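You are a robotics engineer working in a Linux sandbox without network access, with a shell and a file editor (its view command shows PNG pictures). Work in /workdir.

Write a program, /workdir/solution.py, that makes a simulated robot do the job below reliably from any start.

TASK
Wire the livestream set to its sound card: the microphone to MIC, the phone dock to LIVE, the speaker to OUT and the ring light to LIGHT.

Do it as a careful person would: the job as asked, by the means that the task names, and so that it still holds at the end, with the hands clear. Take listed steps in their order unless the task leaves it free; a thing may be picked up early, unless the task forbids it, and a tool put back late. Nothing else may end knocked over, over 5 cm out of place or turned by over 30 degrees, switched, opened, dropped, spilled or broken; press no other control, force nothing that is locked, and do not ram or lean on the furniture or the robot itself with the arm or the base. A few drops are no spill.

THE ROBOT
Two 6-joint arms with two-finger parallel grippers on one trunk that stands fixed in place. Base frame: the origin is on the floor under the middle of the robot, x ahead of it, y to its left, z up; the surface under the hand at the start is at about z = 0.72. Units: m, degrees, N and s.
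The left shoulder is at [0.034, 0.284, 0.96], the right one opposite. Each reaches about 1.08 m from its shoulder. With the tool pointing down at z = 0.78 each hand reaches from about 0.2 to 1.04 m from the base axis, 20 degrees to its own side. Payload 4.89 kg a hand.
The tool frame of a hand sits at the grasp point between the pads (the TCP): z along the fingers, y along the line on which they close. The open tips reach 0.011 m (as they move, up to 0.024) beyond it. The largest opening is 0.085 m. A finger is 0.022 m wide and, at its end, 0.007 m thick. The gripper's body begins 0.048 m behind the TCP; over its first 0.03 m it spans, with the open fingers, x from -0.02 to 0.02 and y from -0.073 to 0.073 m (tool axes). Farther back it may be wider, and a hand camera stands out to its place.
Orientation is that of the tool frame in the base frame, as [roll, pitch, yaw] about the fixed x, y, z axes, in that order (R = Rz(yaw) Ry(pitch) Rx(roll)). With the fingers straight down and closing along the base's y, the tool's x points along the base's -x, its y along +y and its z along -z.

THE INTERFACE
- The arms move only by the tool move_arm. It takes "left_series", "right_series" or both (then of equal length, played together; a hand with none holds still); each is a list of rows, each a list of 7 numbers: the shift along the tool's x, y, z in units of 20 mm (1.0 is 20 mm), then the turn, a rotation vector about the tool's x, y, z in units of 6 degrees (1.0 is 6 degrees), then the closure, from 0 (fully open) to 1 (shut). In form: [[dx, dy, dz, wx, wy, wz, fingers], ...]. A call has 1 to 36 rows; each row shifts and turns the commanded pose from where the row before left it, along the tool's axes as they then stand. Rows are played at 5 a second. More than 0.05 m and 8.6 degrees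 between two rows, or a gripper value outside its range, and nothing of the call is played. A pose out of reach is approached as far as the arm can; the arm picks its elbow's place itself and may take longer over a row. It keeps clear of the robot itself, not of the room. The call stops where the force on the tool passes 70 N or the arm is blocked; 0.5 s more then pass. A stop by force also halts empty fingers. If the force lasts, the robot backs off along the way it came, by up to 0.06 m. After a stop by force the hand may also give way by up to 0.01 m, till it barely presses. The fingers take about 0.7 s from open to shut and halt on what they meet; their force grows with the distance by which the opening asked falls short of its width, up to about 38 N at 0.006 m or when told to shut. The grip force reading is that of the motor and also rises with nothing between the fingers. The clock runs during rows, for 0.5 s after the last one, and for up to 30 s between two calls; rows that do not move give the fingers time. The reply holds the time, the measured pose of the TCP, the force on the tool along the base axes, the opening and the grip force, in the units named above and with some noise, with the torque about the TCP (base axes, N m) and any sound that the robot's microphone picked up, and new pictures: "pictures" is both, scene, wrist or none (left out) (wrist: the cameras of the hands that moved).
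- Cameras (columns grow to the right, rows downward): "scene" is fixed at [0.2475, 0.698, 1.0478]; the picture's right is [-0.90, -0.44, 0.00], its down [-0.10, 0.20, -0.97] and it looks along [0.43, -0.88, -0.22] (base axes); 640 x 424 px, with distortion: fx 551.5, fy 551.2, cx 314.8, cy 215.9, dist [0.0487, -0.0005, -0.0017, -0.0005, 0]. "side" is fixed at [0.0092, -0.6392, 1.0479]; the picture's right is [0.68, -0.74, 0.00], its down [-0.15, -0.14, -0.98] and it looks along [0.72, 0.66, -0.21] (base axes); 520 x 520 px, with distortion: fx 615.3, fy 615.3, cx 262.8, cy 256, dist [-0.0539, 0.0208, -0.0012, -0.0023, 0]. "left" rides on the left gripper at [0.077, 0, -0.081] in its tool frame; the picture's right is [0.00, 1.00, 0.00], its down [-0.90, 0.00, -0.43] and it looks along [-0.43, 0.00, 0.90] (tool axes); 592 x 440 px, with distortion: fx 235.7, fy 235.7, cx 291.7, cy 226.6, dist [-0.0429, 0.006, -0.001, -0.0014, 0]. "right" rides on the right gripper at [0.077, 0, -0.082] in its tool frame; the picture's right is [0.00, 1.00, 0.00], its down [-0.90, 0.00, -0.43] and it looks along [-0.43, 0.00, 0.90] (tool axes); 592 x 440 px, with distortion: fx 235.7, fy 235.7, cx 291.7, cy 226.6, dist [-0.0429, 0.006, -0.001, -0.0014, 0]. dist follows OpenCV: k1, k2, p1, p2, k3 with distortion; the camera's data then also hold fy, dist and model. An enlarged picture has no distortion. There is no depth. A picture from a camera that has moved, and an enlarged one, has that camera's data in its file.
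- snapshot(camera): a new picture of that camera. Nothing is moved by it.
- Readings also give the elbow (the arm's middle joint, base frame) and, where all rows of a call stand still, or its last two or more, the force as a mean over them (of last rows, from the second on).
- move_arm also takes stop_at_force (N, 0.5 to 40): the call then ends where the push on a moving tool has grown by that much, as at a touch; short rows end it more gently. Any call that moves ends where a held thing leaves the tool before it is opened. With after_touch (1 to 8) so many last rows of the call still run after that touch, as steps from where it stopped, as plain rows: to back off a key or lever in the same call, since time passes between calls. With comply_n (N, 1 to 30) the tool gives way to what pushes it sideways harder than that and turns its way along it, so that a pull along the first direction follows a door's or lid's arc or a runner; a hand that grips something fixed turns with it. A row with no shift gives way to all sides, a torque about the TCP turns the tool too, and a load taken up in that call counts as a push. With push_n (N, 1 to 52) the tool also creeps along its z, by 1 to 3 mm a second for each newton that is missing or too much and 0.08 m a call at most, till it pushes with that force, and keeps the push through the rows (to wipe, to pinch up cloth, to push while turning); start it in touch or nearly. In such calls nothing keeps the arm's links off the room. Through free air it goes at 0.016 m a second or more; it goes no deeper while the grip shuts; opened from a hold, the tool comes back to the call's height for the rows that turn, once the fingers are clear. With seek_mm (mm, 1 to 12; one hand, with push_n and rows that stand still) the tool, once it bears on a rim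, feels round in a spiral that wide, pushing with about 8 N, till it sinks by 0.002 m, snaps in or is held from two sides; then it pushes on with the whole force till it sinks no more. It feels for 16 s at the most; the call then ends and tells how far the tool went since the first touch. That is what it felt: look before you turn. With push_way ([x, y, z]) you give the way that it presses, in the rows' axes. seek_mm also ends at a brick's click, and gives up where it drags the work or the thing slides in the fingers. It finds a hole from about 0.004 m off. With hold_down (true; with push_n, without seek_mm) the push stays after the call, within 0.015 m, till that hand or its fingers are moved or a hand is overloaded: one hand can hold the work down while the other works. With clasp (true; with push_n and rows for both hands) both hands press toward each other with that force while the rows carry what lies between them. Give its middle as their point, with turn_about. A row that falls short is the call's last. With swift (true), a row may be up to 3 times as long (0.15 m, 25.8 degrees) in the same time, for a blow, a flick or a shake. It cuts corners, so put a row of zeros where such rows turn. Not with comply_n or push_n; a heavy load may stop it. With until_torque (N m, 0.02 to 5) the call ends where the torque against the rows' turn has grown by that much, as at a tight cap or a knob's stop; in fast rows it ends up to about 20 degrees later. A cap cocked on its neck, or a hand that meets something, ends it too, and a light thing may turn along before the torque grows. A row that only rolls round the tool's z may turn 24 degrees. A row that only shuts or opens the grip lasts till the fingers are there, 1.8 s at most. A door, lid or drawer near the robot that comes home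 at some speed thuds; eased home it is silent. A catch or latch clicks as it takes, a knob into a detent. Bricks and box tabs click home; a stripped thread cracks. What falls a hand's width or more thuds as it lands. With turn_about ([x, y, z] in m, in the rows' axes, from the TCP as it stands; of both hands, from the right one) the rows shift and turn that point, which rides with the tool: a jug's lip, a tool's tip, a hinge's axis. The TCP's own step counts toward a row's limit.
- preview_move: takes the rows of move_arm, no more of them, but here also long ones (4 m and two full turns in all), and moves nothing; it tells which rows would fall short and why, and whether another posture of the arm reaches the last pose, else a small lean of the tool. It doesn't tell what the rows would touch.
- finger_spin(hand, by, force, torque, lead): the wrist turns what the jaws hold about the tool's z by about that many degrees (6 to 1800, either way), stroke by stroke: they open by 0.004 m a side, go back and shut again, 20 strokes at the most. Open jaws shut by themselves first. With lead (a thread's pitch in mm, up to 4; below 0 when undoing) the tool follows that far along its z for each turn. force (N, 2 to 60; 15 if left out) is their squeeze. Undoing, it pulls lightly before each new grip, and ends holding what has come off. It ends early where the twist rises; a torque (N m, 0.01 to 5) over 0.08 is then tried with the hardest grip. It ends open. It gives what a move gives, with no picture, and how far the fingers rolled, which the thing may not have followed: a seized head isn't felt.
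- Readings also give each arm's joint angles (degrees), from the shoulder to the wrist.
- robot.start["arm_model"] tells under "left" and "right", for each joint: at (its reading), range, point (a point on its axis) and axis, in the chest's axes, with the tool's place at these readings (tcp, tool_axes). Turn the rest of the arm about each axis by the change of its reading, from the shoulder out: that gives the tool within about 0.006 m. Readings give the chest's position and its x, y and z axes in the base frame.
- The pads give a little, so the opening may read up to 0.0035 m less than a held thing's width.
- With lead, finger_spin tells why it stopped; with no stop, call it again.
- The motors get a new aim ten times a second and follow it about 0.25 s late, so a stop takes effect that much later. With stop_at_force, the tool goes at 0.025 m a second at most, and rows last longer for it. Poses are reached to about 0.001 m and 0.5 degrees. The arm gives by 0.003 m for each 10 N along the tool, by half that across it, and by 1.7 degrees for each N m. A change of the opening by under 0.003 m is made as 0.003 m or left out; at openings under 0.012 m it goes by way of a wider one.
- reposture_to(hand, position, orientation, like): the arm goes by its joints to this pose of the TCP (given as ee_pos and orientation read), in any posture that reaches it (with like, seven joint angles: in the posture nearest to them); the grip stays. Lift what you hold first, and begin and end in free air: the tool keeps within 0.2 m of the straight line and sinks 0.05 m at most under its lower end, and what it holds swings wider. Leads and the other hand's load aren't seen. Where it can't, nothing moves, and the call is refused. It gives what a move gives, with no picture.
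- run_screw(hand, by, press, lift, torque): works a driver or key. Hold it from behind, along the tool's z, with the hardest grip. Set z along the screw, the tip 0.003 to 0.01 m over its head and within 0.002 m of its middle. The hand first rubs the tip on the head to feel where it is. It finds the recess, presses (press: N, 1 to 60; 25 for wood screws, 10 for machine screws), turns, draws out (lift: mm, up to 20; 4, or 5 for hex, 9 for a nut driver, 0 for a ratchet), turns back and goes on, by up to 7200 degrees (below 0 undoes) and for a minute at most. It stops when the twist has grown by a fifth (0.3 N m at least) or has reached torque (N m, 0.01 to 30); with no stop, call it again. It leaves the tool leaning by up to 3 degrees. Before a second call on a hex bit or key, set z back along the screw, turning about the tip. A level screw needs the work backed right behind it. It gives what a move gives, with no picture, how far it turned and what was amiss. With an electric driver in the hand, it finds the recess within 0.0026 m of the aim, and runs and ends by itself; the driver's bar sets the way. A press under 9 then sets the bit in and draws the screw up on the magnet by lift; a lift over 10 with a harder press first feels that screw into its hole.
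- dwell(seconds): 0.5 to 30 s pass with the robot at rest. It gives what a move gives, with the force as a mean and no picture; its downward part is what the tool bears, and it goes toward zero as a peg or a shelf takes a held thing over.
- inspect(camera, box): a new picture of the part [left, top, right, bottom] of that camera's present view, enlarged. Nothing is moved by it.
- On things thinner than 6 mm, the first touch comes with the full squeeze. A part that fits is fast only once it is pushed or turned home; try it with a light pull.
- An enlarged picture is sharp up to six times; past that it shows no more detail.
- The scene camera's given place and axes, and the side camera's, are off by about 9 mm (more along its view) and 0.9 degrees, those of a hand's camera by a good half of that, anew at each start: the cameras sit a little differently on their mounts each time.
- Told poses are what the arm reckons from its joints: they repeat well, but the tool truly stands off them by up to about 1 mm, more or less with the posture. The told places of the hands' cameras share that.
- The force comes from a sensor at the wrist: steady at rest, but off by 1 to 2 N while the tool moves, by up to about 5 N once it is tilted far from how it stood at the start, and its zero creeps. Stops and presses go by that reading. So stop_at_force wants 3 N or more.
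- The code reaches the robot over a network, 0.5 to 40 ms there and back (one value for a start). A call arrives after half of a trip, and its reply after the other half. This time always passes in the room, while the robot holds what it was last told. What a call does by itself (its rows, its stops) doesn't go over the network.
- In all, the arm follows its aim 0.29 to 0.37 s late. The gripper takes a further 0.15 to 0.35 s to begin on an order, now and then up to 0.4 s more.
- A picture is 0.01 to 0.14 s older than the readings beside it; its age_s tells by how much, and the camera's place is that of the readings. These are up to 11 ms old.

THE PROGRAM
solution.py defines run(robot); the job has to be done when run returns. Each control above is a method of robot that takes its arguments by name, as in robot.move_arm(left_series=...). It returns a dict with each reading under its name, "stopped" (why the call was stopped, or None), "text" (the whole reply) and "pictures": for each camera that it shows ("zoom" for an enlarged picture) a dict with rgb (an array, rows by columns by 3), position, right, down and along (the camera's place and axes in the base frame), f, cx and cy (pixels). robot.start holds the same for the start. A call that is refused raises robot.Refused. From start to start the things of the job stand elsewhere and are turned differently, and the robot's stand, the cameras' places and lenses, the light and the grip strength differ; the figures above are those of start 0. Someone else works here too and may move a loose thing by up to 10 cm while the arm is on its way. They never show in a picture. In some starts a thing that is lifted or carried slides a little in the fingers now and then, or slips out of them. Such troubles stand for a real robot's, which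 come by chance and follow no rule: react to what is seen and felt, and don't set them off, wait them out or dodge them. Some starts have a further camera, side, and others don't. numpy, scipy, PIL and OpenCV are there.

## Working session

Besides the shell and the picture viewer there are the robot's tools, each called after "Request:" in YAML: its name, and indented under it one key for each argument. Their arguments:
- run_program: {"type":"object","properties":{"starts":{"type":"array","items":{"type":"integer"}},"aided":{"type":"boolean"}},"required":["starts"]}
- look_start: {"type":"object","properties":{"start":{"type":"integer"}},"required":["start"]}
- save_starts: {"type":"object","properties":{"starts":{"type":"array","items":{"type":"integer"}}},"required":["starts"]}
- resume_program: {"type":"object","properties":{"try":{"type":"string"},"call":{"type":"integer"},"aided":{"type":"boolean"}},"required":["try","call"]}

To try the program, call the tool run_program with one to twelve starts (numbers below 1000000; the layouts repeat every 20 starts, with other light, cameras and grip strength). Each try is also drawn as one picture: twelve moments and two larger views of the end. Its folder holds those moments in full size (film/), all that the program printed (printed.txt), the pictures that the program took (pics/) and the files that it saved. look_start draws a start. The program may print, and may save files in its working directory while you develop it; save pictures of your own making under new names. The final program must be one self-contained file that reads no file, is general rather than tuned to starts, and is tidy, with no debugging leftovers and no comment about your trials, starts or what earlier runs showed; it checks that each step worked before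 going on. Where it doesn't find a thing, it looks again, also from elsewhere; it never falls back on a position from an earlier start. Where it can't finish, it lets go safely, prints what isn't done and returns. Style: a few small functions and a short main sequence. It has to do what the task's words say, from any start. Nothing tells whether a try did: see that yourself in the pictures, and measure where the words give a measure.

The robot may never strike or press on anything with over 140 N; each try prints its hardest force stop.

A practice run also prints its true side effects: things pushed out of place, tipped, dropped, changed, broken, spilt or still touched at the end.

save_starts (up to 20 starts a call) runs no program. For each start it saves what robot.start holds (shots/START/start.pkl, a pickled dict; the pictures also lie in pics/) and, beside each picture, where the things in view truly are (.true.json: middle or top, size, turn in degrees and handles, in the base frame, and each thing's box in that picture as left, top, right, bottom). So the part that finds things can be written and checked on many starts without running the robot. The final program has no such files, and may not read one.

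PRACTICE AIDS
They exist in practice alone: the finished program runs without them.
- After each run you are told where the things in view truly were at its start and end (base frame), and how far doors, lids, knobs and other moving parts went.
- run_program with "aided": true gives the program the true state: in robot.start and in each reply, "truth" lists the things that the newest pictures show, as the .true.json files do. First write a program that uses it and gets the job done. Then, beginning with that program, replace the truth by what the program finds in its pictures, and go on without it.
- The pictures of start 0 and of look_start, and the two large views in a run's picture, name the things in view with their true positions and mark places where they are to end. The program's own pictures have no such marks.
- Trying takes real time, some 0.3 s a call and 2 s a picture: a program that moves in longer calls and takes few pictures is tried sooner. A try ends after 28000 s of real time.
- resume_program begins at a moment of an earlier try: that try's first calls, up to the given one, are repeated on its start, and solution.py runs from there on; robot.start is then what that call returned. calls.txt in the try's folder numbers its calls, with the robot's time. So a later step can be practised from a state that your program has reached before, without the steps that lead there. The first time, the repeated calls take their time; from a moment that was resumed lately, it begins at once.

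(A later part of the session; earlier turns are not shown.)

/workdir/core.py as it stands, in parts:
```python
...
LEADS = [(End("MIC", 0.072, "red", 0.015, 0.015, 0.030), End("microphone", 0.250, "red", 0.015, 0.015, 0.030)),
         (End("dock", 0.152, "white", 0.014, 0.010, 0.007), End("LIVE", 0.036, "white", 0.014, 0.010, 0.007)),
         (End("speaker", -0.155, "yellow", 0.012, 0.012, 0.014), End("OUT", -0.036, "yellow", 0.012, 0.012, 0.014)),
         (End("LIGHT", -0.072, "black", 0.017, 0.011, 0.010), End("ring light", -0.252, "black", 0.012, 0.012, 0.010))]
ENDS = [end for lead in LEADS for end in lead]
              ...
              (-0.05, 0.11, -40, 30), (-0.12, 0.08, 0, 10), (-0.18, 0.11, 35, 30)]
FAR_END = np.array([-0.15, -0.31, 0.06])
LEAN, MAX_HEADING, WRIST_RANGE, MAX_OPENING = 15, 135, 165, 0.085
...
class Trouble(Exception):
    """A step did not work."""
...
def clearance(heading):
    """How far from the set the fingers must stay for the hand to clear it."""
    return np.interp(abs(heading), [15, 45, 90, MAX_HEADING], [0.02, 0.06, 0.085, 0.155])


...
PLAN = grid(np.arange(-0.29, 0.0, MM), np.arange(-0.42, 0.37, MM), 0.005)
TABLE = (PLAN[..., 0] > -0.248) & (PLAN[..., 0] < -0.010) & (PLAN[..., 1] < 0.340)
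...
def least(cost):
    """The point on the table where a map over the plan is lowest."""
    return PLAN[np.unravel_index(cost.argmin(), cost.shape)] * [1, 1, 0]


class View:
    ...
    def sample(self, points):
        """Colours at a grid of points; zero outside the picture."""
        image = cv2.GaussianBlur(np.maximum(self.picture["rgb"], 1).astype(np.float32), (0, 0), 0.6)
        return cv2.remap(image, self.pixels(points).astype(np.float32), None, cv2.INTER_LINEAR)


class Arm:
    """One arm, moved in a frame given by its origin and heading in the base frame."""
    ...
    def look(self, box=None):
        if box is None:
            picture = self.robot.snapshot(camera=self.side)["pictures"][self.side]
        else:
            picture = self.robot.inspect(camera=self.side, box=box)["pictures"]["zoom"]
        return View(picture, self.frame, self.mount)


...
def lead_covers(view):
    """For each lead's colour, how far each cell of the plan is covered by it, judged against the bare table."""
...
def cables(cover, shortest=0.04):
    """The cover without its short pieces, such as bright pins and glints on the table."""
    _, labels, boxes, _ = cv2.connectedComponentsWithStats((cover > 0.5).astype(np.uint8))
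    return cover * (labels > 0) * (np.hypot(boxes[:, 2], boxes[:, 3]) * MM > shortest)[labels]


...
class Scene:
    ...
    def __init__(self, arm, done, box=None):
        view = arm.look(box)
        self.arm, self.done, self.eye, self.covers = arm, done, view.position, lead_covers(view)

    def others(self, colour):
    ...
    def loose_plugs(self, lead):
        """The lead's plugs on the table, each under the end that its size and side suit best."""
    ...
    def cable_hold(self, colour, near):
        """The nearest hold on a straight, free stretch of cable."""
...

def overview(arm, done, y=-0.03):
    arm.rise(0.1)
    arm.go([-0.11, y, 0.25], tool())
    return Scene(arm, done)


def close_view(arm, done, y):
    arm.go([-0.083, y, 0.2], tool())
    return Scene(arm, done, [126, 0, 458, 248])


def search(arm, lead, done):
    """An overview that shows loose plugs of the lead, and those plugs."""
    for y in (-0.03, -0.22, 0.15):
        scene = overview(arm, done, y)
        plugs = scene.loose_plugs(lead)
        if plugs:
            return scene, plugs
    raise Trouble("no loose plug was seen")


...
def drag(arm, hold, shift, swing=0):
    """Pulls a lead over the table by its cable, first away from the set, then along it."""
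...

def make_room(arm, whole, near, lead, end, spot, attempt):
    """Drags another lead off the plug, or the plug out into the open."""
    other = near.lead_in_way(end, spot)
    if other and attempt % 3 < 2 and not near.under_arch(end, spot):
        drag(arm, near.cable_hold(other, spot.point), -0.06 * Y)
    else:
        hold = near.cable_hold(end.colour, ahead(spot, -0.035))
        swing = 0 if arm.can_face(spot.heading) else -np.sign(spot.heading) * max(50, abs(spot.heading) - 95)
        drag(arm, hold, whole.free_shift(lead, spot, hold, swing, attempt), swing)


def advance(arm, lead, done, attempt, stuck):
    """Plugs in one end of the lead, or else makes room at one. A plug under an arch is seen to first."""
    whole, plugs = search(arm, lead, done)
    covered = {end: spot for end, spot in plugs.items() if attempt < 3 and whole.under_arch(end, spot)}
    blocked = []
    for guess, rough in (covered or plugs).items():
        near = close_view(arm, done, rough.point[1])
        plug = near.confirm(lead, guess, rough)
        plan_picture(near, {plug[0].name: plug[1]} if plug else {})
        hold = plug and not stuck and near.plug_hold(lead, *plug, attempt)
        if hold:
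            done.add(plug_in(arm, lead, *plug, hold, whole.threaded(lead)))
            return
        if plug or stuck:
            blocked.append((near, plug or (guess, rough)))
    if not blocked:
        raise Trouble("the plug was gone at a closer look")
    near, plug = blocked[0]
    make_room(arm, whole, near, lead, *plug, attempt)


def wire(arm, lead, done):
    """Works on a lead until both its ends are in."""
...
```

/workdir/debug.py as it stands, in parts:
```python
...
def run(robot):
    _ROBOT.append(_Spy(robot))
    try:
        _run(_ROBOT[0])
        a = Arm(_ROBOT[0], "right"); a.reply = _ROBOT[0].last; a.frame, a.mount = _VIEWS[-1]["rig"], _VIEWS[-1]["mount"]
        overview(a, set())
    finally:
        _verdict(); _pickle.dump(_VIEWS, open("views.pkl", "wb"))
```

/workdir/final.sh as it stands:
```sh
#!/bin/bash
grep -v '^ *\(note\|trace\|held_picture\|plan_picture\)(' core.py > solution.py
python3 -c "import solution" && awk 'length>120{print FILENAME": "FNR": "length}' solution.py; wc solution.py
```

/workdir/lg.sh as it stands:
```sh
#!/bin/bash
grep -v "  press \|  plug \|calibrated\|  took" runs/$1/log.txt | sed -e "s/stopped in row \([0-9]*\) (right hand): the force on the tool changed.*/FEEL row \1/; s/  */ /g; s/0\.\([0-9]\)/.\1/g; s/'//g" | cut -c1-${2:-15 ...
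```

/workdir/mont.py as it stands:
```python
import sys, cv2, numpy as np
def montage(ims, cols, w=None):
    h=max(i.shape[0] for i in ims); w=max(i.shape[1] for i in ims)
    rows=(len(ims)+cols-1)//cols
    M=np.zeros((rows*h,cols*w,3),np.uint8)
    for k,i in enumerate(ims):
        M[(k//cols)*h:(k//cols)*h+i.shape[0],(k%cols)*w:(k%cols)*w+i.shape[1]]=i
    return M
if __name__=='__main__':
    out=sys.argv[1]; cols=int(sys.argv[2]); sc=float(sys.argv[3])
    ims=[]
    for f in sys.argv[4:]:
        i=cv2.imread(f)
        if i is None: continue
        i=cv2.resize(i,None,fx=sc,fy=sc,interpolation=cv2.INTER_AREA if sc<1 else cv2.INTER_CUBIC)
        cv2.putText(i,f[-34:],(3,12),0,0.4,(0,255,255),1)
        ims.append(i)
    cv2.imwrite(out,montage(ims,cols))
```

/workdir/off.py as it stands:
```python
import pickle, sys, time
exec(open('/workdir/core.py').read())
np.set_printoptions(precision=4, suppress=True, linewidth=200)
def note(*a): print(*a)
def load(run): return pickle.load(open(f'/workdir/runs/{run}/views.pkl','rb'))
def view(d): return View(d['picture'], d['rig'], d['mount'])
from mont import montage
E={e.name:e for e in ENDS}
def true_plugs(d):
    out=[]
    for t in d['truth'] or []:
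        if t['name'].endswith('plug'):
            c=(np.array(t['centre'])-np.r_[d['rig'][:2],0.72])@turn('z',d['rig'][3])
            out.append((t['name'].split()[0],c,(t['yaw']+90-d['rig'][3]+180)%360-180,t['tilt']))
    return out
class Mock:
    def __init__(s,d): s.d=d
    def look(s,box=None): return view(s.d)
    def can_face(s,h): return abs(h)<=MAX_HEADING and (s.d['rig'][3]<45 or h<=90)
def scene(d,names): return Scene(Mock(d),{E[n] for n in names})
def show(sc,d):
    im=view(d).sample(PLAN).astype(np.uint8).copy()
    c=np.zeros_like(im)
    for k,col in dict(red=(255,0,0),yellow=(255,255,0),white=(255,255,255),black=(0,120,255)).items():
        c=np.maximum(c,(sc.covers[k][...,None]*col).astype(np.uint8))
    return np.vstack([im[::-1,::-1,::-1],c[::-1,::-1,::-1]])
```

Request:
run_program:
  starts: [66,86,65,71]
  aided: true

```text
start 66: the program ran to its end; ended at 647 s after 461 calls; force stops 0; side effects: none; picture: runs/023_start66/film.png
truly, at the start (base frame, m): red lead middle [0.586, 0.27, 0.723]; red plug middle [0.695, 0.278, 0.727], turned -111.0 degrees; red plug middle [0.662, 0.192, 0.727], turned -111.0 degrees; white lead middle [0.567, -0.056, 0.724]; white plug middle [0.652, -0.005, 0.725], turned -87.0 degrees; white plug middle [0.657, -0.097, 0.725], turned -88.0 degrees; yellow lead middle [0.545, -0.05, 0.726]; yellow plug middle [0.615, -0.045, 0.726], turned 112.0 degrees; yellow plug middle [0.619, -0.104, 0.732], turned 36.0 degrees; black lead middle [0.513, -0.186, 0.723]; black plug middle [0.607, -0.19, 0.725], turned -126.0 degrees; black plug middle [0.568, -0.277, 0.726], turned -124.0 degrees; shadow drum middle [0.62, -0.455, 0.759], turned -90.0 degrees; electric candle middle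 [0.575, -0.54, 0.762], turned -90.0 degrees; phin leaflet middle [0.934, -0.01, 0.853], turned 90.0 degrees
truly, at the end (base frame, m): red lead middle [0.656, 0.151, 0.744]; red plug middle [0.743, 0.24, 0.756], turned -90.0 degrees; red plug middle [0.743, 0.062, 0.756], turned -90.0 degrees; white lead middle [0.647, 0.079, 0.746]; white plug middle [0.731, 0.142, 0.756], turned -90.0 degrees; white plug middle [0.731, 0.026, 0.756], turned -90.0 degrees; yellow lead middle [0.696, -0.077, 0.747]; yellow plug middle [0.735, -0.046, 0.756], turned 90.0 degrees; yellow plug middle [0.735, -0.165, 0.756], turned 90.0 degrees; black lead middle [0.655, -0.171, 0.746]; black plug middle [0.732, -0.082, 0.756], turned -90.0 degrees; black plug middle [0.733, -0.262, 0.756], turned -90.0 degrees; phin leaflet middle [0.934, -0.01, 0.853], turned 90.0 degrees
yellow lead: the plug did not go in
All four leads are plugged in.

start 86: the program ran to its end; ended at 559 s after 415 calls; force stops 0; side effects: none; picture: runs/023_start86/film.png
truly, at the start (base frame, m): red lead middle [0.586, 0.27, 0.723]; red plug middle [0.695, 0.278, 0.727], turned -111.0 degrees; red plug middle [0.662, 0.192, 0.727], turned -111.0 degrees; white lead middle [0.567, -0.056, 0.724]; white plug middle [0.652, -0.005, 0.725], turned -87.0 degrees; white plug middle [0.657, -0.097, 0.725], turned -88.0 degrees; yellow lead middle [0.545, -0.05, 0.726]; yellow plug middle [0.615, -0.045, 0.726], turned 112.0 degrees; yellow plug middle [0.619, -0.104, 0.732], turned 36.0 degrees; black lead middle [0.513, -0.186, 0.723]; black plug middle [0.607, -0.19, 0.725], turned -126.0 degrees; black plug middle [0.568, -0.277, 0.726], turned -124.0 degrees; shadow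 drum middle [0.62, -0.455, 0.759], turned -90.0 degrees; electric candle middle [0.575, -0.54, 0.762], turned -90.0 degrees; sweets tray leaflet middle [0.934, -0.45, 0.853], turned 90.0 degrees; green lantern roof middle [0.755, -0.555, 0.741], turned -90.0 degrees
truly, at the end (base frame, m): red lead middle [0.655, 0.151, 0.745]; red plug middle [0.743, 0.24, 0.756], turned -90.0 degrees; red plug middle [0.743, 0.062, 0.756], turned -90.0 degrees; white lead middle [0.646, 0.084, 0.745]; white plug middle [0.731, 0.142, 0.756], turned -90.0 degrees; white plug middle [0.731, 0.026, 0.756], turned -90.0 degrees; yellow lead middle [0.647, -0.106, 0.747]; yellow plug middle [0.735, -0.165, 0.756], turned 90.0 degrees; yellow plug middle [0.735, -0.046, 0.756], turned 90.0 degrees; black lead middle [0.655, -0.171, 0.75]; black plug middle [0.732, -0.082, 0.756], turned -90.0 degrees; black plug middle [0.733, -0.262, 0.756], turned -90.0 degrees; phin leaflet middle [0.934, -0.01, 0.853], turned 90.0 degrees
yellow lead: the plug caught or slipped on the way
All four leads are plugged in.

start 65: the program ran to its end; ended at 620 s after 436 calls; force stops 0; side effects: none; picture: runs/023_start65/film.png
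truly, at the start (base frame, m): red lead middle [0.562, 0.256, 0.723]; red plug middle [0.671, 0.248, 0.727], turned -119.0 degrees; red plug middle [0.626, 0.168, 0.727], turned -119.0 degrees; white lead middle [0.507, 0.011, 0.722]; white plug middle [0.545, 0.093, 0.725], turned -62.0 degrees; white plug middle [0.622, 0.008, 0.725], turned -72.0 degrees; yellow lead middle [0.539, 0.014, 0.724]; yellow plug middle [0.647, 0.043, 0.726], turned -96.0 degrees; yellow plug middle [0.611, -0.04, 0.726], turned -91.0 degrees; black lead middle [0.618, -0.315, 0.723]; black plug middle [0.688, -0.244, 0.725], turned -73.0 degrees; black plug middle [0.716, -0.332, 0.726], turned -72.0 degrees; shadow drum middle [0.62, -0.455, 0.759], turned -90.0 degrees; electric candle middle [0.575, -0.54, 0.762], turned -90.0 degrees; green lantern roof middle [0.755, -0.555, 0.741], turned -90.0 degrees; sweets tray leaflet middle [0.934, -0.45, 0.853], turned 90.0 degrees
truly, at the end (base frame, m): red lead middle [0.656, 0.151, 0.745]; red plug middle [0.743, 0.24, 0.756], turned -90.0 degrees; red plug middle [0.743, 0.062, 0.756], turned -90.0 degrees; white lead middle [0.646, 0.084, 0.744]; white plug middle [0.731, 0.142, 0.756], turned -90.0 degrees; white plug middle [0.731, 0.026, 0.755], turned -90.0 degrees; yellow lead middle [0.647, -0.105, 0.743]; yellow plug middle [0.735, -0.046, 0.756], turned -90.0 degrees; yellow plug middle [0.735, -0.165, 0.756], turned -90.0 degrees; black lead middle [0.655, -0.171, 0.748]; black plug middle [0.732, -0.082, 0.756], turned -90.0 degrees; black plug middle [0.733, -0.262, 0.756], turned -90.0 degrees; phin leaflet middle [0.934, -0.01, 0.853], turned 90.0 degrees
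yellow lead: no place to drag the plug to
All four leads are plugged in.

start 71: the program ran to its end; ended at 581 s after 437 calls; force stops 0; side effects: none; picture: runs/023_start71/film.png
truly, at the start (base frame, m): red lead middle [0.585, 0.189, 0.723]; red plug middle [0.683, 0.236, 0.727], turned -90.0 degrees; red plug middle [0.684, 0.144, 0.727], turned -90.0 degrees; white lead middle [0.605, 0.066, 0.724]; white plug middle [0.692, 0.114, 0.725], turned -89.0 degrees; white plug middle [0.692, 0.022, 0.725], turned -89.0 degrees; yellow lead middle [0.554, 0.017, 0.723]; yellow plug middle [0.648, 0.058, 0.726], turned -93.0 degrees; yellow plug middle [0.643, -0.034, 0.726], turned -93.0 degrees; black lead middle [0.598, -0.15, 0.723]; black plug middle [0.698, -0.153, 0.725], turned -120.0 degrees; black plug middle [0.652, -0.233, 0.726], turned -120.0 degrees; shadow drum middle [0.62, -0.455, 0.759], turned -90.0 degrees; electric candle middle [0.575, -0.54, 0.762], turned -90.0 degrees; sweets tray leaflet middle [0.934, -0.45, 0.853], turned 90.0 degrees; green lantern roof middle [0.755, -0.555, 0.741], turned -90.0 degrees
truly, at the end (base frame, m): red lead middle [0.655, 0.151, 0.747]; red plug middle [0.743, 0.24, 0.756], turned -90.0 degrees; red plug middle [0.743, 0.062, 0.756], turned -90.0 degrees; white lead middle [0.647, 0.084, 0.744]; white plug middle [0.731, 0.142, 0.756], turned -90.0 degrees; white plug middle [0.731, 0.026, 0.756], turned -90.0 degrees; yellow lead middle [0.647, -0.106, 0.743]; yellow plug middle [0.735, -0.046, 0.756], turned -90.0 degrees; yellow plug middle [0.735, -0.165, 0.756], turned -90.0 degrees; black lead middle [0.658, -0.165, 0.749]; black plug middle [0.732, -0.082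, 0.756], turned -90.0 degrees; black plug middle [0.733, -0.262, 0.756], turned -90.0 degrees; phin leaflet middle [0.934, -0.01, 0.853], turned 90.0 degrees
All four leads are plugged in.
```

```bash
cd /workdir && for s in 66 86 65 71; do echo == $s; ./lg.sh 023_start$s 170 | sed -n '13,$p' | grep -v "FAIL peak [23][0-9] .*:[23][0-9]$\|sees"; done; grep -h "peak" runs/023_start*/log.txt | awk '{print $(NF)}' | tail -40 | tr '\n' ' '
```

```text
== 66
[ 26] hold speaker [-.101 -.032 0. ] -90 [.012, .012] .0055 THREADED
[ 27] push FAIL peak 41 -11:24 -11:32 -11:39 -4:28 -4:32 -4:41
[ 27] TROUBLE the plug did not go in
[ 29] hold speaker [-.0644 -.1453 0. ] -50 [.012, .012] .0055 
[ 30] push SNAP peak 20 -7:3 -5:6 -3:10 -1:8 1:12! 1:20
[ 32] drag [-.199 -.025 0. ] 5 by [.044 0. 0. ] 85
[ 34] hold OUT [-.177 -.0615 0. ] -120 [.012] .0055 
[ 35] push SNAP peak 15 -10:6 -7:5 -6:9 -5:13 -3:15 0:15!
[ 37] hold LIGHT [-.1413 -.1747 0. ] -35 [.017, .012] .0055 
[ 38] push SNAP peak 16 -8:3 -6:6 -5:9 -4:13 -0:9! 0:16
[ 40] hold ring light [-.1683 -.245 0. ] -85 [.012] .0055 
[ 41] push SNAP peak 19 -10:2 -8:5 -7:10 -6:16 -5:19 -2:16!
[ 42] VERDICT r:microphone(0,0) r:MIC(0,0) w:dock(-12,0) w:LIVE(-12,0) y:OUT(-8,0) y:speaker(-8,0) b:LIGHT(-11,0) b:ring light(-10,0)
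== 86
[ 27] hold OUT [-.1159 -.001 0. ] -15 [.012, .012] .0055 THREADED
[ 27] stop in call 167 stopped in row 25 (right hand): the held thing left the tool; the commanded pose is now the measured one
[ 27] TROUBLE the plug caught or slipped on the way
[ 29] hold speaker [-.053 -.1053 0. ] 5 [.012, .012] .0055 
[ 30] push SNAP peak 17 -6:4 -5:6 -4:9 -1:10 1:11! 1:17
[ 32] hold OUT [-.0509 -.044 0. ] 15 [.012] .0055 
[ 33] push SNAP peak 21 -9:8 -6:7 -5:11 -4:16 -3:21 1:16!
[ 35] hold LIGHT [-.1413 -.1737 0. ] -35 [.017, .012] .0055 
[ 36] push SNAP peak 22 -8:3 -6:8 -5:12 -2:8! -1:12 -1:22
[ 38] hold ring light [-.1683 -.247 0. ] -85 [.012] .0055 
[ 39] push SNAP peak 18 -8:5 -6:6 -5:10 -4:14 -0:12! 0:18
[ 40] VERDICT r:microphone(0,0) r:MIC(1,0) w:dock(-11,0) w:LIVE(-11,0) y:speaker(-7,0) y:OUT(-7,0) b:LIGHT(-10,0) b:ring light(-9,0)
== 65
[ 26] drag [-.14 .015 0. ] -65 by [-.039 -.013 0. ] 0
[ 28] drag [-.175 -.002 0. ] -65 by [-.026 -.013 0. ] 0
[ 30] TROUBLE no place to drag the plug to
[ 32] hold speaker [-.1914 -.0332 0. ] -70 [.012, .012] .0055 THREADED
[ 33] push SNAP peak 18 -8:2 -7:4 -5:8 -4:9 -1:10! -0:18
[ 35] hold OUT [-.1045 -.06 0. ] 30 [.012] .0055 
[ 36] push SNAP peak 17 -6:3 -4:6 -3:9 -1:11 2:10! 2:17
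[ 38] hold ring light [-.0328 -.3234 0. ] 20 [.017, .012] .0055 
[ 39] push SNAP peak 14 -7:1 -5:4 -4:7 -2:11 1:10! 2:14
[ 41] hold LIGHT [-.0445 -.218 0. ] -30 [.017] .0055 
[ 42] push SNAP peak 17 -10:3 -9:6 -8:11 -6:14 -5:17 -1:14!
[ 43] VERDICT r:microphone(1,0) r:MIC(1,0) w:dock(-11,0) w:LIVE(-11,0) y:OUT(-7,0) y:speaker(-7,0) b:LIGHT(-10,0) b:ring light(-9,0)
== 71
[ 26] drag [-.163 .072 0. ] -5 by [-.076 -.001 0. ] 0
[ 28] hold speaker [-.16 -.0053 0. ] 5 [.012, .012] .0055 
[ 29] push SNAP peak 12 -9:5 -7:3 -5:7 -4:11 -1:10! 0:12
[ 31] hold OUT [-.1527 .0241 0. ] 80 [.012] .0055 
[ 32] push SNAP peak 15 -10:6 -7:5 -6:7 -5:13 -2:11! -0:15
[ 35] hold ring light [-.0965 -.219 0. ] -30 [.017, .012] .0055 
[ 36] push SNAP peak 17 -7:3 -6:6 -4:9 -3:10 0:10! 0:17
[ 38] drag [-.123 -.163 0. ] 25 by [-.057 -.082 0. ] -75
[ 40] hold LIGHT [-.1039 -.185 0. ] 15 [.017] .0055 
[ 41] push SNAP peak 23 -8:4 -7:8 -5:11 -4:16 -4:23 1:18!
[ 42] VERDICT r:microphone(2,-0) r:MIC(2,-0) w:dock(-10,-0) w:LIVE(-10,-0) y:OUT(-6,-0) y:speaker(-6,-0) b:LIGHT(-9,-0) b:ring light(-8,-0)
1:15! 4:14! 4:12 0.96)} 0.0055 0:12 -0:15 0:17 1:18! 2:25 -1:27 -2:28 -1:28 speaker -0:25 1:27 -2:28 2:26 light(-8,-0) 1:13! 1:15! 3:13! 5:17 0.85)} 0.9)} 0.0055 1:17 1:16! -1:22 0:18 -1:28 -1:26 -2:27 -1:28 speaker -1:28 -1:27 -1:29 -1:26 light(-9,0) 
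```

```bash
cd /workdir && python3 - <<'EOF'
exec(open('off.py').read())
ims=[]
for run,ks in (('023_start66',(24,27,30,32,41)),('023_start86',(24,27,39)),('023_start65',(24,30,33,42))):
    V=load(run)
    for k in ks:
        im=view(V[k]).sample(PLAN)[::-1,::-1,::-1].astype(np.uint8).copy()
        im=cv2.resize(im,None,fx=.66,fy=.66,interpolation=cv2.INTER_AREA)
        cv2.putText(im,f"{run[-2:]}:{k}",(5,180),0,0.7,(0,0,255),2); ims.append(im)
cv2.imwrite('v/m.png',montage(ims,3))
EOF
```

```text
(no output)
```

View /workdir/v/m.png

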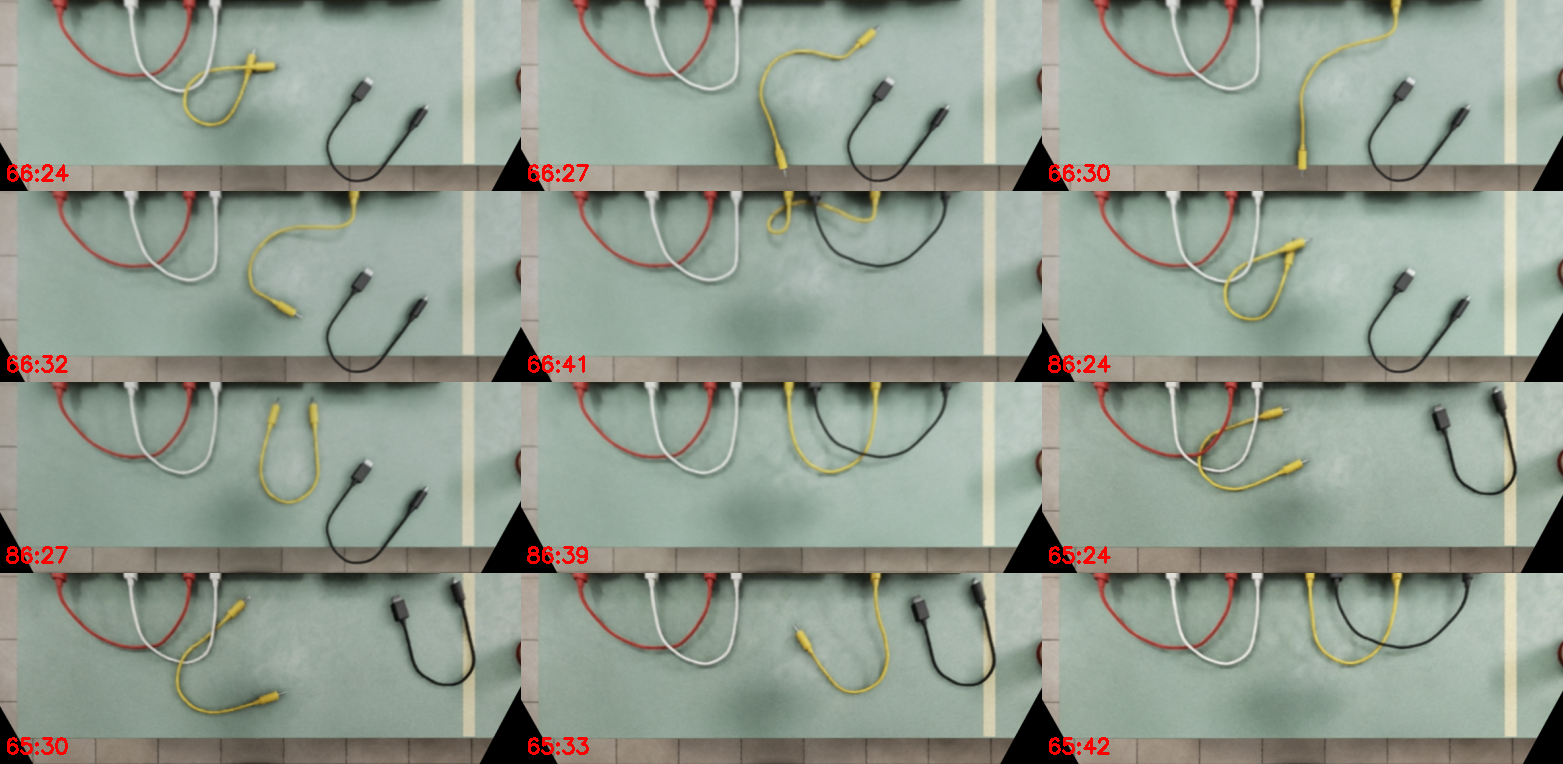

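```bash
cd /workdir && grep -A4 "THREADED" runs/023_start86/log.txt runs/023_start66/log.txt -h | cut -c1-200; python3 - <<'EOF'
exec(open('off.py').read())
for run,ks in (('023_start66',(25,26)),('023_start86',(26,))):
    V=load(run)
    for k in ks:
        print(run,k,V[k]['tag'],[(n,c.round(4),round(h),t) for n,c,h,t in true_plugs(V[k]) if n=='yellow'], V[k]['position'])
EOF
grep -c . runs/023_start86/calls.txt; sed -n 160,170p runs/023_start86/calls.txt; grep -l "left the tool" runs/*/log.txt
```

```text
[ 27]   hold OUT [-0.1159 -0.001   0.    ] -15 [0.012, 0.012] 0.0055 THREADED
[ 27]   took 0.0115 [-0.0002  0.0005  0.0002] [-0.3003  0.3997  1.1   ]
[ 27]      stop in call 167 stopped in row 25 (right hand): the held thing left the tool; the commanded pose is now the measured one
[ 27]   TROUBLE the plug caught or slipped on the way
[ 29]   sees {'speaker': ([-0.049, -0.105], 5, 0.9)}
--
[ 26]   hold speaker [-0.101 -0.032  0.   ] -90 [0.012, 0.012] 0.0055 THREADED
[ 26]   took 0.012 [-0.0004  0.0005  0.0004] [-0.3001  0.7     0.3   ]
[ 27]   push FAIL peak 41 -11:24 -11:32 -11:39 -4:28 -4:32 -4:41
[ 27]   TROUBLE the plug did not go in
[ 29]   sees {'speaker': ([-0.058, -0.153], -50, 0.92)}
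023_start66 25 close [('yellow', array([-0.0915, -0.0108,  0.006 ]), 165, 90), ('yellow', array([-0.1015, -0.0378,  0.007 ]), 93, 78)] [-0.0831 -0.0323  0.2005]
023_start66 26 pre [('yellow', array([-0.2245, -0.0188,  0.006 ]), 0, 90), ('yellow', array([-0.0275, -0.1538,  0.037 ]), 178, 78)] [-0.0405 -0.1547  0.0571]
023_start86 26 close [('yellow', array([-0.0923, -0.0079,  0.006 ]), 166, 90), ('yellow', array([-0.0843, -0.0209,  0.018 ]), 111, 90)] [-0.0833 -0.0029  0.1998]
415
160 210.2 s move_arm
161 211.0 s move_arm
162 213.3 s move_arm
163 214.1 s move_arm
164 216.1 s move_arm
165 219.0 s move_arm
166 232.1 s move_arm
167 242.0 s move_arm
168 243.8 s move_arm
169 246.4 s move_arm
170 248.1 s move_arm
runs/018_start49/log.txt
runs/019_start45/log.txt
runs/019_start53/log.txt
runs/023_start86/log.txt
```

```bash
cd /workdir && python3 - <<'EOF'
s=open('core.py').read()
def rep(a,b):
    global s
    assert s.count(a)==1,a
    s=s.replace(a,b)
rep('''[-0.15, -0.31, 0.06]''','''[-0.12, -0.31, 0.06]''')
rep('''    """An overview that shows loose plugs of the lead, and those plugs."""
    for y in (-0.03, -0.22, 0.15):
        scene = overview(arm, done, y)
        plugs = scene.loose_plugs(lead)
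        if plugs:
            return scene, plugs
    raise Trouble("no loose plug was seen")
''','''    """An overview and the lead's loose plugs in it; looks from further places while there are none."""
    for y in (-0.03, -0.22, 0.15, 0.0):
        scene = overview(arm, done, y)
        plugs = scene.loose_plugs(lead)
        if plugs:
            break
    return scene, plugs
''')
rep('''def overview(arm, done, y=-0.03):''','''def overview(arm, done, y):''')
rep('''def make_room(arm,''','''def draw_in(arm, whole, colour):
    """Pulls a lead's outermost stretch toward the set, to bring out a plug that is hidden or over the table's edge."""
    cable = cables(whole.covers[colour]) > 0
    if not cable.any():
        raise Trouble("the lead was not seen")
    outermost = least(np.where(cable, PLAN[..., 0], 0))
    hold = close_view(arm, whole.done, outermost[1]).cable_hold(colour, outermost)
    drag(arm, hold, min(0.07, -hold.point[0] - clearance(hold.heading)) * X)


def make_room(arm,''')
rep('''    whole, plugs = search(arm, lead, done)
''','''    whole, plugs = search(arm, lead, done)
    if not plugs:
        draw_in(arm, whole, lead[0].colour)
        return
''')
rep('''        view = arm.look(box)
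        self.arm, self.done, self.eye, self.covers = arm, done, view.position, lead_covers(view)
''','''        self.arm, self.done, self.covers = arm, done, lead_covers(arm.look(box))
''')
open('core.py','w').write(s)
EOF
sed -i 's/overview(a, set())/overview(a, set(), -0.03)/' debug.py; cat mkres.py; cat > body.py <<'EOF'
    done = {e for e in ENDS if e.name in ("MIC", "microphone", "dock", "LIVE", "speaker")}
    TABLE[PLAN[..., 0] < -0.222] = False
    wire(arm, LEADS[2], done)
    print(len(done))
EOF
```

```text
"""mkres.py run view_index body.py -> solution.py that resumes at that picture call"""
import sys,pickle
run,k,body=sys.argv[1],int(sys.argv[2]),sys.argv[3]
calls=[l.split() for l in open(f'runs/{run}/calls.txt') if l.split() and l.split()[-1] in('inspect','snapshot')]
d=pickle.load(open(f'runs/{run}/views.pkl','rb'))[k]
head=f"\nRIG=np.array({d['rig'].tolist()}); MOUNT=np.array({d['mount'].tolist()})\n"
open('solution.py','w').write(open('core.py').read()+head+open(body).read()+open('debug.py').read())
print('call',calls[k][0],d['tag'])
```

```bash
cd /workdir && cat > body.py <<'EOF'

def run(robot):
    arm = Arm(robot, "right"); arm.frame, arm.mount = RIG, MOUNT
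    done = {e for e in ENDS if e.name in ("MIC", "microphone", "dock", "LIVE", "speaker")}
    TABLE[PLAN[..., 0] < -0.222] = False
    wire(arm, LEADS[2], done)
    print(len(done))
EOF
python3 mkres.py 023_start66 30 body.py
```

```text
call 233 
```

Request:
resume_program:
  try: "runs/023_start66"
  call: 233
  aided: true

```text
start 66: the program ran to its end; ended at 643 s after 207 calls; force stops 0; side effects: none; picture: runs/024_start66/film.png
truly, at the start (base frame, m): red lead middle [0.586, 0.27, 0.723]; red plug middle [0.695, 0.278, 0.727], turned -111.0 degrees; red plug middle [0.662, 0.192, 0.727], turned -111.0 degrees; white lead middle [0.567, -0.056, 0.724]; white plug middle [0.652, -0.005, 0.725], turned -87.0 degrees; white plug middle [0.657, -0.097, 0.725], turned -88.0 degrees; yellow lead middle [0.545, -0.05, 0.726]; yellow plug middle [0.615, -0.045, 0.726], turned 112.0 degrees; yellow plug middle [0.619, -0.104, 0.732], turned 36.0 degrees; black lead middle [0.513, -0.186, 0.723]; black plug middle [0.607, -0.19, 0.725], turned -126.0 degrees; black plug middle [0.568, -0.277, 0.726], turned -124.0 degrees; shadow drum middle [0.62, -0.455, 0.759], turned -90.0 degrees; electric candle middle [0.575, -0.54, 0.762], turned -90.0 degrees; phin leaflet middle [0.934, -0.01, 0.853], turned 90.0 degrees
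truly, at the end (base frame, m): red lead middle [0.655, 0.151, 0.745]; red plug middle [0.743, 0.24, 0.756], turned -90.0 degrees; red plug middle [0.742, 0.062, 0.756], turned -90.0 degrees; white lead middle [0.647, 0.079, 0.747]; white plug middle [0.731, 0.142, 0.756], turned -89.0 degrees; white plug middle [0.731, 0.026, 0.756], turned -90.0 degrees; yellow lead middle [0.698, -0.077, 0.744]; yellow plug middle [0.735, -0.046, 0.756], turned 90.0 degrees; yellow plug middle [0.735, -0.165, 0.756], turned 89.0 degrees; black lead middle [0.513, -0.186, 0.723]; black plug middle [0.607, -0.19, 0.725], turned -126.0 degrees; black plug middle [0.568, -0.277, 0.726], turned -124.0 degrees; phin leaflet middle [0.934, -0.01, 0.853], turned 90.0 degrees
yellow lead: the fingers missed and closed to 0.0120 m
yellow lead: the fingers missed and closed to 0.0120 m
yellow lead: something is in the fingers' way
yellow lead: something is in the fingers' way
yellow lead: the fingers missed and closed to 0.0120 m
yellow lead: the fingers missed and closed to 0.0120 m
yellow lead: the fingers missed and closed to 0.0120 m
yellow lead: the fingers missed and closed to 0.0120 m
6
```

```bash
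cd /workdir && ./lg.sh 024_start66 170
```

```text
[ 5] drag [-.219 -.026 0. ] 5 by [.07 0. 0. ] 0
[ 5] TROUBLE the fingers missed and closed to .0120 m
[ 10] drag [-.219 -.027 0. ] 5 by [.07 0. 0. ] 0
[ 10] TROUBLE the fingers missed and closed to .0120 m
[ 15] drag [-.219 -.029 0. ] 5 by [.07 0. 0. ] 0
[ 15] stop in call 49 FEEL row 5
[ 15] TROUBLE something is in the fingers way
[ 20] drag [-.219 -.03 0. ] 5 by [.07 0. 0. ] 0
[ 20] stop in call 64 FEEL row 5
[ 20] TROUBLE something is in the fingers way
[ 25] drag [-.219 -.031 0. ] 5 by [.07 0. 0. ] 0
[ 25] TROUBLE the fingers missed and closed to .0120 m
[ 30] drag [-.219 -.032 0. ] 5 by [.07 0. 0. ] 0
[ 30] TROUBLE the fingers missed and closed to .0120 m
[ 35] drag [-.219 -.033 0. ] 5 by [.07 0. 0. ] 0
[ 35] TROUBLE the fingers missed and closed to .0120 m
[ 40] drag [-.22 -.035 0. ] 5 by [.07 0. 0. ] 0
[ 40] TROUBLE the fingers missed and closed to .0120 m
[ 45] drag [-.219 -.036 0. ] 5 by [.07 0. 0. ] 0
[ 47] sees {OUT: ([-.181, -.042], -165, .9)}
[ 47] drag [-.148 -.032 0. ] 15 by [0. 0. 0.] 70
[ 49] sees {OUT: ([-.174, -.059], -130, .92)}
[ 49] hold OUT [-.1714 -.0559 0. ] -130 [.012] .0055 
[ 50] push SNAP peak 20 -10:8 -7:6 -6:10 -5:15 -4:20 -0:17!
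[ 51] VERDICT r:microphone(0,0) r:MIC(-1,0) w:dock(-12,1) w:LIVE(-12,0) y:OUT(-8,0) y:speaker(-8,-1) b:LOOSE[-136 -180 5] b:LOOSE[-175 -267 6]
```

```bash
cd /workdir && python3 - <<'EOF'
s=open('core.py').read()
def rep(a,b):
    global s
    assert s.count(a)==1,a
    s=s.replace(a,b)
rep('''    outermost = least(np.where(cable, PLAN[..., 0], 0))
    hold = close_view(arm, whole.done, outermost[1]).cable_hold(colour, outermost)
''','''    stretch = least(np.where(cable, PLAN[..., 0], 0)) + 0.05 * X
    hold = close_view(arm, whole.done, stretch[1]).cable_hold(colour, stretch)
''')
open('core.py','w').write(s)
EOF
grep -n -A10 "^def draw_in" core.py; python3 mkres.py 023_start66 30 body.py
```

```text
552:def draw_in(arm, whole, colour):
553-    """Pulls a lead's outermost stretch toward the set, to bring out a plug that is hidden or over the table's edge."""
554-    cable = cables(whole.covers[colour]) > 0
555-    if not cable.any():
556-        raise Trouble("the lead was not seen")
557-    stretch = least(np.where(cable, PLAN[..., 0], 0)) + 0.05 * X
558-    hold = close_view(arm, whole.done, stretch[1]).cable_hold(colour, stretch)
559-    drag(arm, hold, min(0.07, -hold.point[0] - clearance(hold.heading)) * X)
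560-
561-
562-def make_room(arm, whole, near, lead, end, spot, attempt):
call 233 
```

Request:
resume_program:
  try: "runs/023_start66"
  call: 233
  aided: true

```text
start 66: the program ran to its end; ended at 429 s after 69 calls; force stops 0; side effects: none; picture: runs/025_start66/film.png
truly, at the start (base frame, m): red lead middle [0.586, 0.27, 0.723]; red plug middle [0.695, 0.278, 0.727], turned -111.0 degrees; red plug middle [0.662, 0.192, 0.727], turned -111.0 degrees; white lead middle [0.567, -0.056, 0.724]; white plug middle [0.652, -0.005, 0.725], turned -87.0 degrees; white plug middle [0.657, -0.097, 0.725], turned -88.0 degrees; yellow lead middle [0.545, -0.05, 0.726]; yellow plug middle [0.615, -0.045, 0.726], turned 112.0 degrees; yellow plug middle [0.619, -0.104, 0.732], turned 36.0 degrees; black lead middle [0.513, -0.186, 0.723]; black plug middle [0.607, -0.19, 0.725], turned -126.0 degrees; black plug middle [0.568, -0.277, 0.726], turned -124.0 degrees; shadow drum middle [0.62, -0.455, 0.759], turned -90.0 degrees; electric candle middle [0.575, -0.54, 0.762], turned -90.0 degrees; phin leaflet middle [0.934, -0.01, 0.853], turned 90.0 degrees
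truly, at the end (base frame, m): red lead middle [0.655, 0.151, 0.745]; red plug middle [0.743, 0.24, 0.756], turned -90.0 degrees; red plug middle [0.742, 0.062, 0.756], turned -90.0 degrees; white lead middle [0.647, 0.079, 0.747]; white plug middle [0.731, 0.142, 0.756], turned -89.0 degrees; white plug middle [0.731, 0.026, 0.756], turned -90.0 degrees; yellow lead middle [0.7, -0.078, 0.744]; yellow plug middle [0.735, -0.046, 0.756], turned 90.0 degrees; yellow plug middle [0.735, -0.165, 0.756], turned 89.0 degrees; black lead middle [0.513, -0.186, 0.723]; black plug middle [0.607, -0.19, 0.725], turned -126.0 degrees; black plug middle [0.568, -0.277, 0.726], turned -124.0 degrees; phin leaflet middle [0.934, -0.01, 0.853], turned 90.0 degrees
6
```

```bash
cd /workdir && ./lg.sh $(ls runs | tail -1) 170
```

```text
[ 5] drag [-.172 -.025 0. ] 5 by [.07 0. 0. ] 0
[ 7] sees {OUT: ([-.178, -.031], -170, .9)}
[ 7] drag [-.144 -.024 0. ] 15 by [0. 0. 0.] 75
[ 9] sees {OUT: ([-.167, -.051], -130, .91)}
[ 9] hold OUT [-.1644 -.0479 0. ] -130 [.012] .0055 
[ 10] push SNAP peak 15 -11:6 -8:6 -7:10 -6:14 -3:15 -1:15!
[ 11] VERDICT r:microphone(0,0) r:MIC(-1,0) w:dock(-12,1) w:LIVE(-12,0) y:OUT(-8,0) y:speaker(-8,-1) b:LOOSE[-136 -180 5] b:LOOSE[-175 -267 6]
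```

```bash
cd /workdir && cp core.py core_v6.py && ./final.sh && python3 -m pyflakes solution.py 2>/dev/null; sed -n '/^def overview/,$p' solution.py
```

```text
  621  3698 28866 solution.py
def overview(arm, done, y):
    arm.rise(0.1)
    arm.go([-0.11, y, 0.25], tool())
    return Scene(arm, done)


def close_view(arm, done, y):
    arm.go([-0.083, y, 0.2], tool())
    return Scene(arm, done, [126, 0, 458, 248])


def search(arm, lead, done):
    """An overview and the lead's loose plugs in it; looks from further places while there are none."""
    for y in (-0.03, -0.22, 0.15, 0.0):
        scene = overview(arm, done, y)
        plugs = scene.loose_plugs(lead)
        if plugs:
            break
    return scene, plugs


# ---------------------------------------------------------------- handling leads

def take(arm, hold):
    """Grips with the fingers' heels just above the hold's point and checks the width of what they hold."""
    axes = tool(hold.heading, LEAN)
    position = ahead(hold, -0.011) + MM * Z - axes @ [0.011, 0, 0.024]
    arm.opening = max(hold.widths) + 2 * hold.play
    arm.go(position + 0.07 * Z - 0.03 * X * (hold.point[0] > -0.06), axes)
    arm.go(position + 0.045 * Z)
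    if not arm.feel(position + 0.002 * Z, axes, 4):
        raise Trouble("something is in the fingers' way")
    arm.go(position, axes)
    gap = arm.grip(0)
    if all(abs(gap - width) > 0.0017 for width in hold.widths):
        raise Trouble(f"the fingers missed and closed to {gap:.4f} m")
    return position


def let_go(arm):
    """Opens the fingers a little and draws them back."""
    if arm.opening == 0:
        arm.grip(arm.reading("finger_gap") + 0.008)
    if arm.position[2] < 0.1:
        arm.feel(arm.position - 0.05 * arm.axes[:, 2], limit=8)


def drag(arm, hold, shift, swing=0):
    """Pulls a lead over the table by its cable, first away from the set, then along it."""
    position = take(arm, hold)
    turned = tool(hold.heading + swing, LEAN)
    path = [(position + 0.006 * Z, None), (position + shift * X + 0.006 * Z, None),
            (position + shift + 0.006 * Z, turned), (position + shift + 0.002 * Z, turned)]
    if not all(arm.feel(*pose, limit=4) for pose in path):
        raise Trouble("the lead caught while it was dragged")


def push_home(arm, travel, most):
    """Pushes straight in, step by step, and takes the load off again; true if the plug was heard to snap in."""
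    deepest, rest, home = arm.position[0] + travel, arm.force[0], False
    for _ in range(30):
        moved = arm.go(arm.position + 0.0025 * X)
        home |= "snap" in arm.reply["text"]
        if not moved or rest - arm.force[0] > (12 if home else most) or arm.position[0] > deepest:
            break
    for _ in range(6):
        if rest - arm.force[0] > 3:
            arm.go(arm.position - (rest - arm.force[0]) / 7000 * X)
    return home


def insert(arm, end, tip, threaded):
    """Carries the held plug, whose tip is given in the tool's frame, over the arches and into its socket.

    A threaded lead is first drawn out of the arches, so that it does not end linked with them.
    """
    axes = tool(0, LEAN)
    mouth = socket(end) - axes @ tip
    over = mouth - 0.008 * X + 0.025 * Z
    detour = [(FAR_END, tool(-60, LEAN))] if threaded else []
    path = [(np.r_[arm.position[:2], over[2]], None), *detour, (over, axes), (mouth - 0.008 * X, axes)]
    if not all(arm.feel(*pose) for pose in path):
        raise Trouble("the plug caught or slipped on the way")
    arm.go(mouth - 0.004 * X, axes)
    if not push_home(arm, end.pin + 0.010, 40):
        arm.go(mouth - 0.02 * X, step=0.005)
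        raise Trouble("the plug did not go in")


def plug_in(arm, lead, guess, spot, hold, threaded):
    """Takes a plug to the socket that its width fits, and returns that end; sets it down if it does not go in."""
    position = take(arm, hold)
    end = min(lead, key=lambda other: (abs(other.width - arm.reading("finger_gap")), other != guess))
    tip = ahead(spot, BODY / 2 + end.pin) + end.height / 2 * Z
    try:
        insert(arm, end, (tip - arm.position) @ arm.axes * [1, 0, 1], threaded)
    except Trouble:
        if arm.reading("finger_gap") > CABLE_WIDTH:
            arm.feel(np.r_[arm.position[:2], position[2] + 0.002], limit=3)
        raise
    return end


def press_home(arm, end):
    """Feels for a plug in the socket and presses it home, as leads tug at each other; false if there is none."""
    arm.rise(0.08)
    try:
        take(arm, Hold(socket(end) - [BODY / 2 + 0.007, 0, end.height / 2], 0, [end.width], 0.008))
        push_home(arm, 0.008, 25)
        return True
    except Trouble as trouble:
        print(f"{end.name} socket: {trouble}")
        return False
    finally:
        let_go(arm)


# ---------------------------------------------------------------- the job

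def draw_in(arm, whole, colour):
    """Pulls a lead's outermost stretch toward the set, to bring out a plug that is hidden or over the table's edge."""
    cable = cables(whole.covers[colour]) > 0
    if not cable.any():
        raise Trouble("the lead was not seen")
    stretch = least(np.where(cable, PLAN[..., 0], 0)) + 0.05 * X
    hold = close_view(arm, whole.done, stretch[1]).cable_hold(colour, stretch)
    drag(arm, hold, min(0.07, -hold.point[0] - clearance(hold.heading)) * X)


def make_room(arm, whole, near, lead, end, spot, attempt):
    """Drags another lead off the plug, or the plug out into the open."""
    other = near.lead_in_way(end, spot)
    if other and attempt % 3 < 2 and not near.under_arch(end, spot):
        drag(arm, near.cable_hold(other, spot.point), -0.06 * Y)
    else:
        hold = near.cable_hold(end.colour, ahead(spot, -0.035))
        swing = 0 if arm.can_face(spot.heading) else -np.sign(spot.heading) * max(50, abs(spot.heading) - 95)
        drag(arm, hold, whole.free_shift(lead, spot, hold, swing, attempt), swing)


def advance(arm, lead, done, attempt, stuck):
    """Plugs in one end of the lead, or else makes room at one. A plug under an arch is seen to first."""
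    whole, plugs = search(arm, lead, done)
    if not plugs:
        draw_in(arm, whole, lead[0].colour)
        return
    covered = {end: spot for end, spot in plugs.items() if attempt < 3 and whole.under_arch(end, spot)}
    blocked = []
    for guess, rough in (covered or plugs).items():
        near = close_view(arm, done, rough.point[1])
        plug = near.confirm(lead, guess, rough)
        hold = plug and not stuck and near.plug_hold(lead, *plug, attempt)
        if hold:
            done.add(plug_in(arm, lead, *plug, hold, whole.threaded(lead)))
            return
        if plug or stuck:
            blocked.append((near, plug or (guess, rough)))
    if not blocked:
        raise Trouble("the plug was gone at a closer look")
    near, plug = blocked[0]
    make_room(arm, whole, near, lead, *plug, attempt)


def wire(arm, lead, done):
    """Works on a lead until both its ends are in."""
    troubles, stuck = 0, False
    for attempt in range(12):
        if done.issuperset(lead):
            break
        try:
            advance(arm, lead, done, attempt, stuck)
            stuck = False
        except Trouble as trouble:
            print(f"{lead[0].colour} lead: {trouble}")
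            troubles += 1
            stuck = troubles % 3 == 0
        let_go(arm)


def run(robot):
    spare, arm, done = Arm(robot, "left"), Arm(robot, "right"), set()
    try:
        spare.rise(1.12)
        spare.go([0.35, 0.55, 1.12])
        find_set(arm)
        for _ in range(3):
            for lead in LEADS:
                wire(arm, lead, done)
            done = {end for end in ENDS if press_home(arm, end)}
            if done.issuperset(ENDS):
                break
        arm.rise(0.25)
    except (Trouble, robot.Refused) as trouble:
        print(trouble)
        let_go(arm)
    missing = [end.name for end in ENDS if end not in done]
    print("Not plugged in: " + ", ".join(missing) if missing else "All four leads are plugged in.")
```

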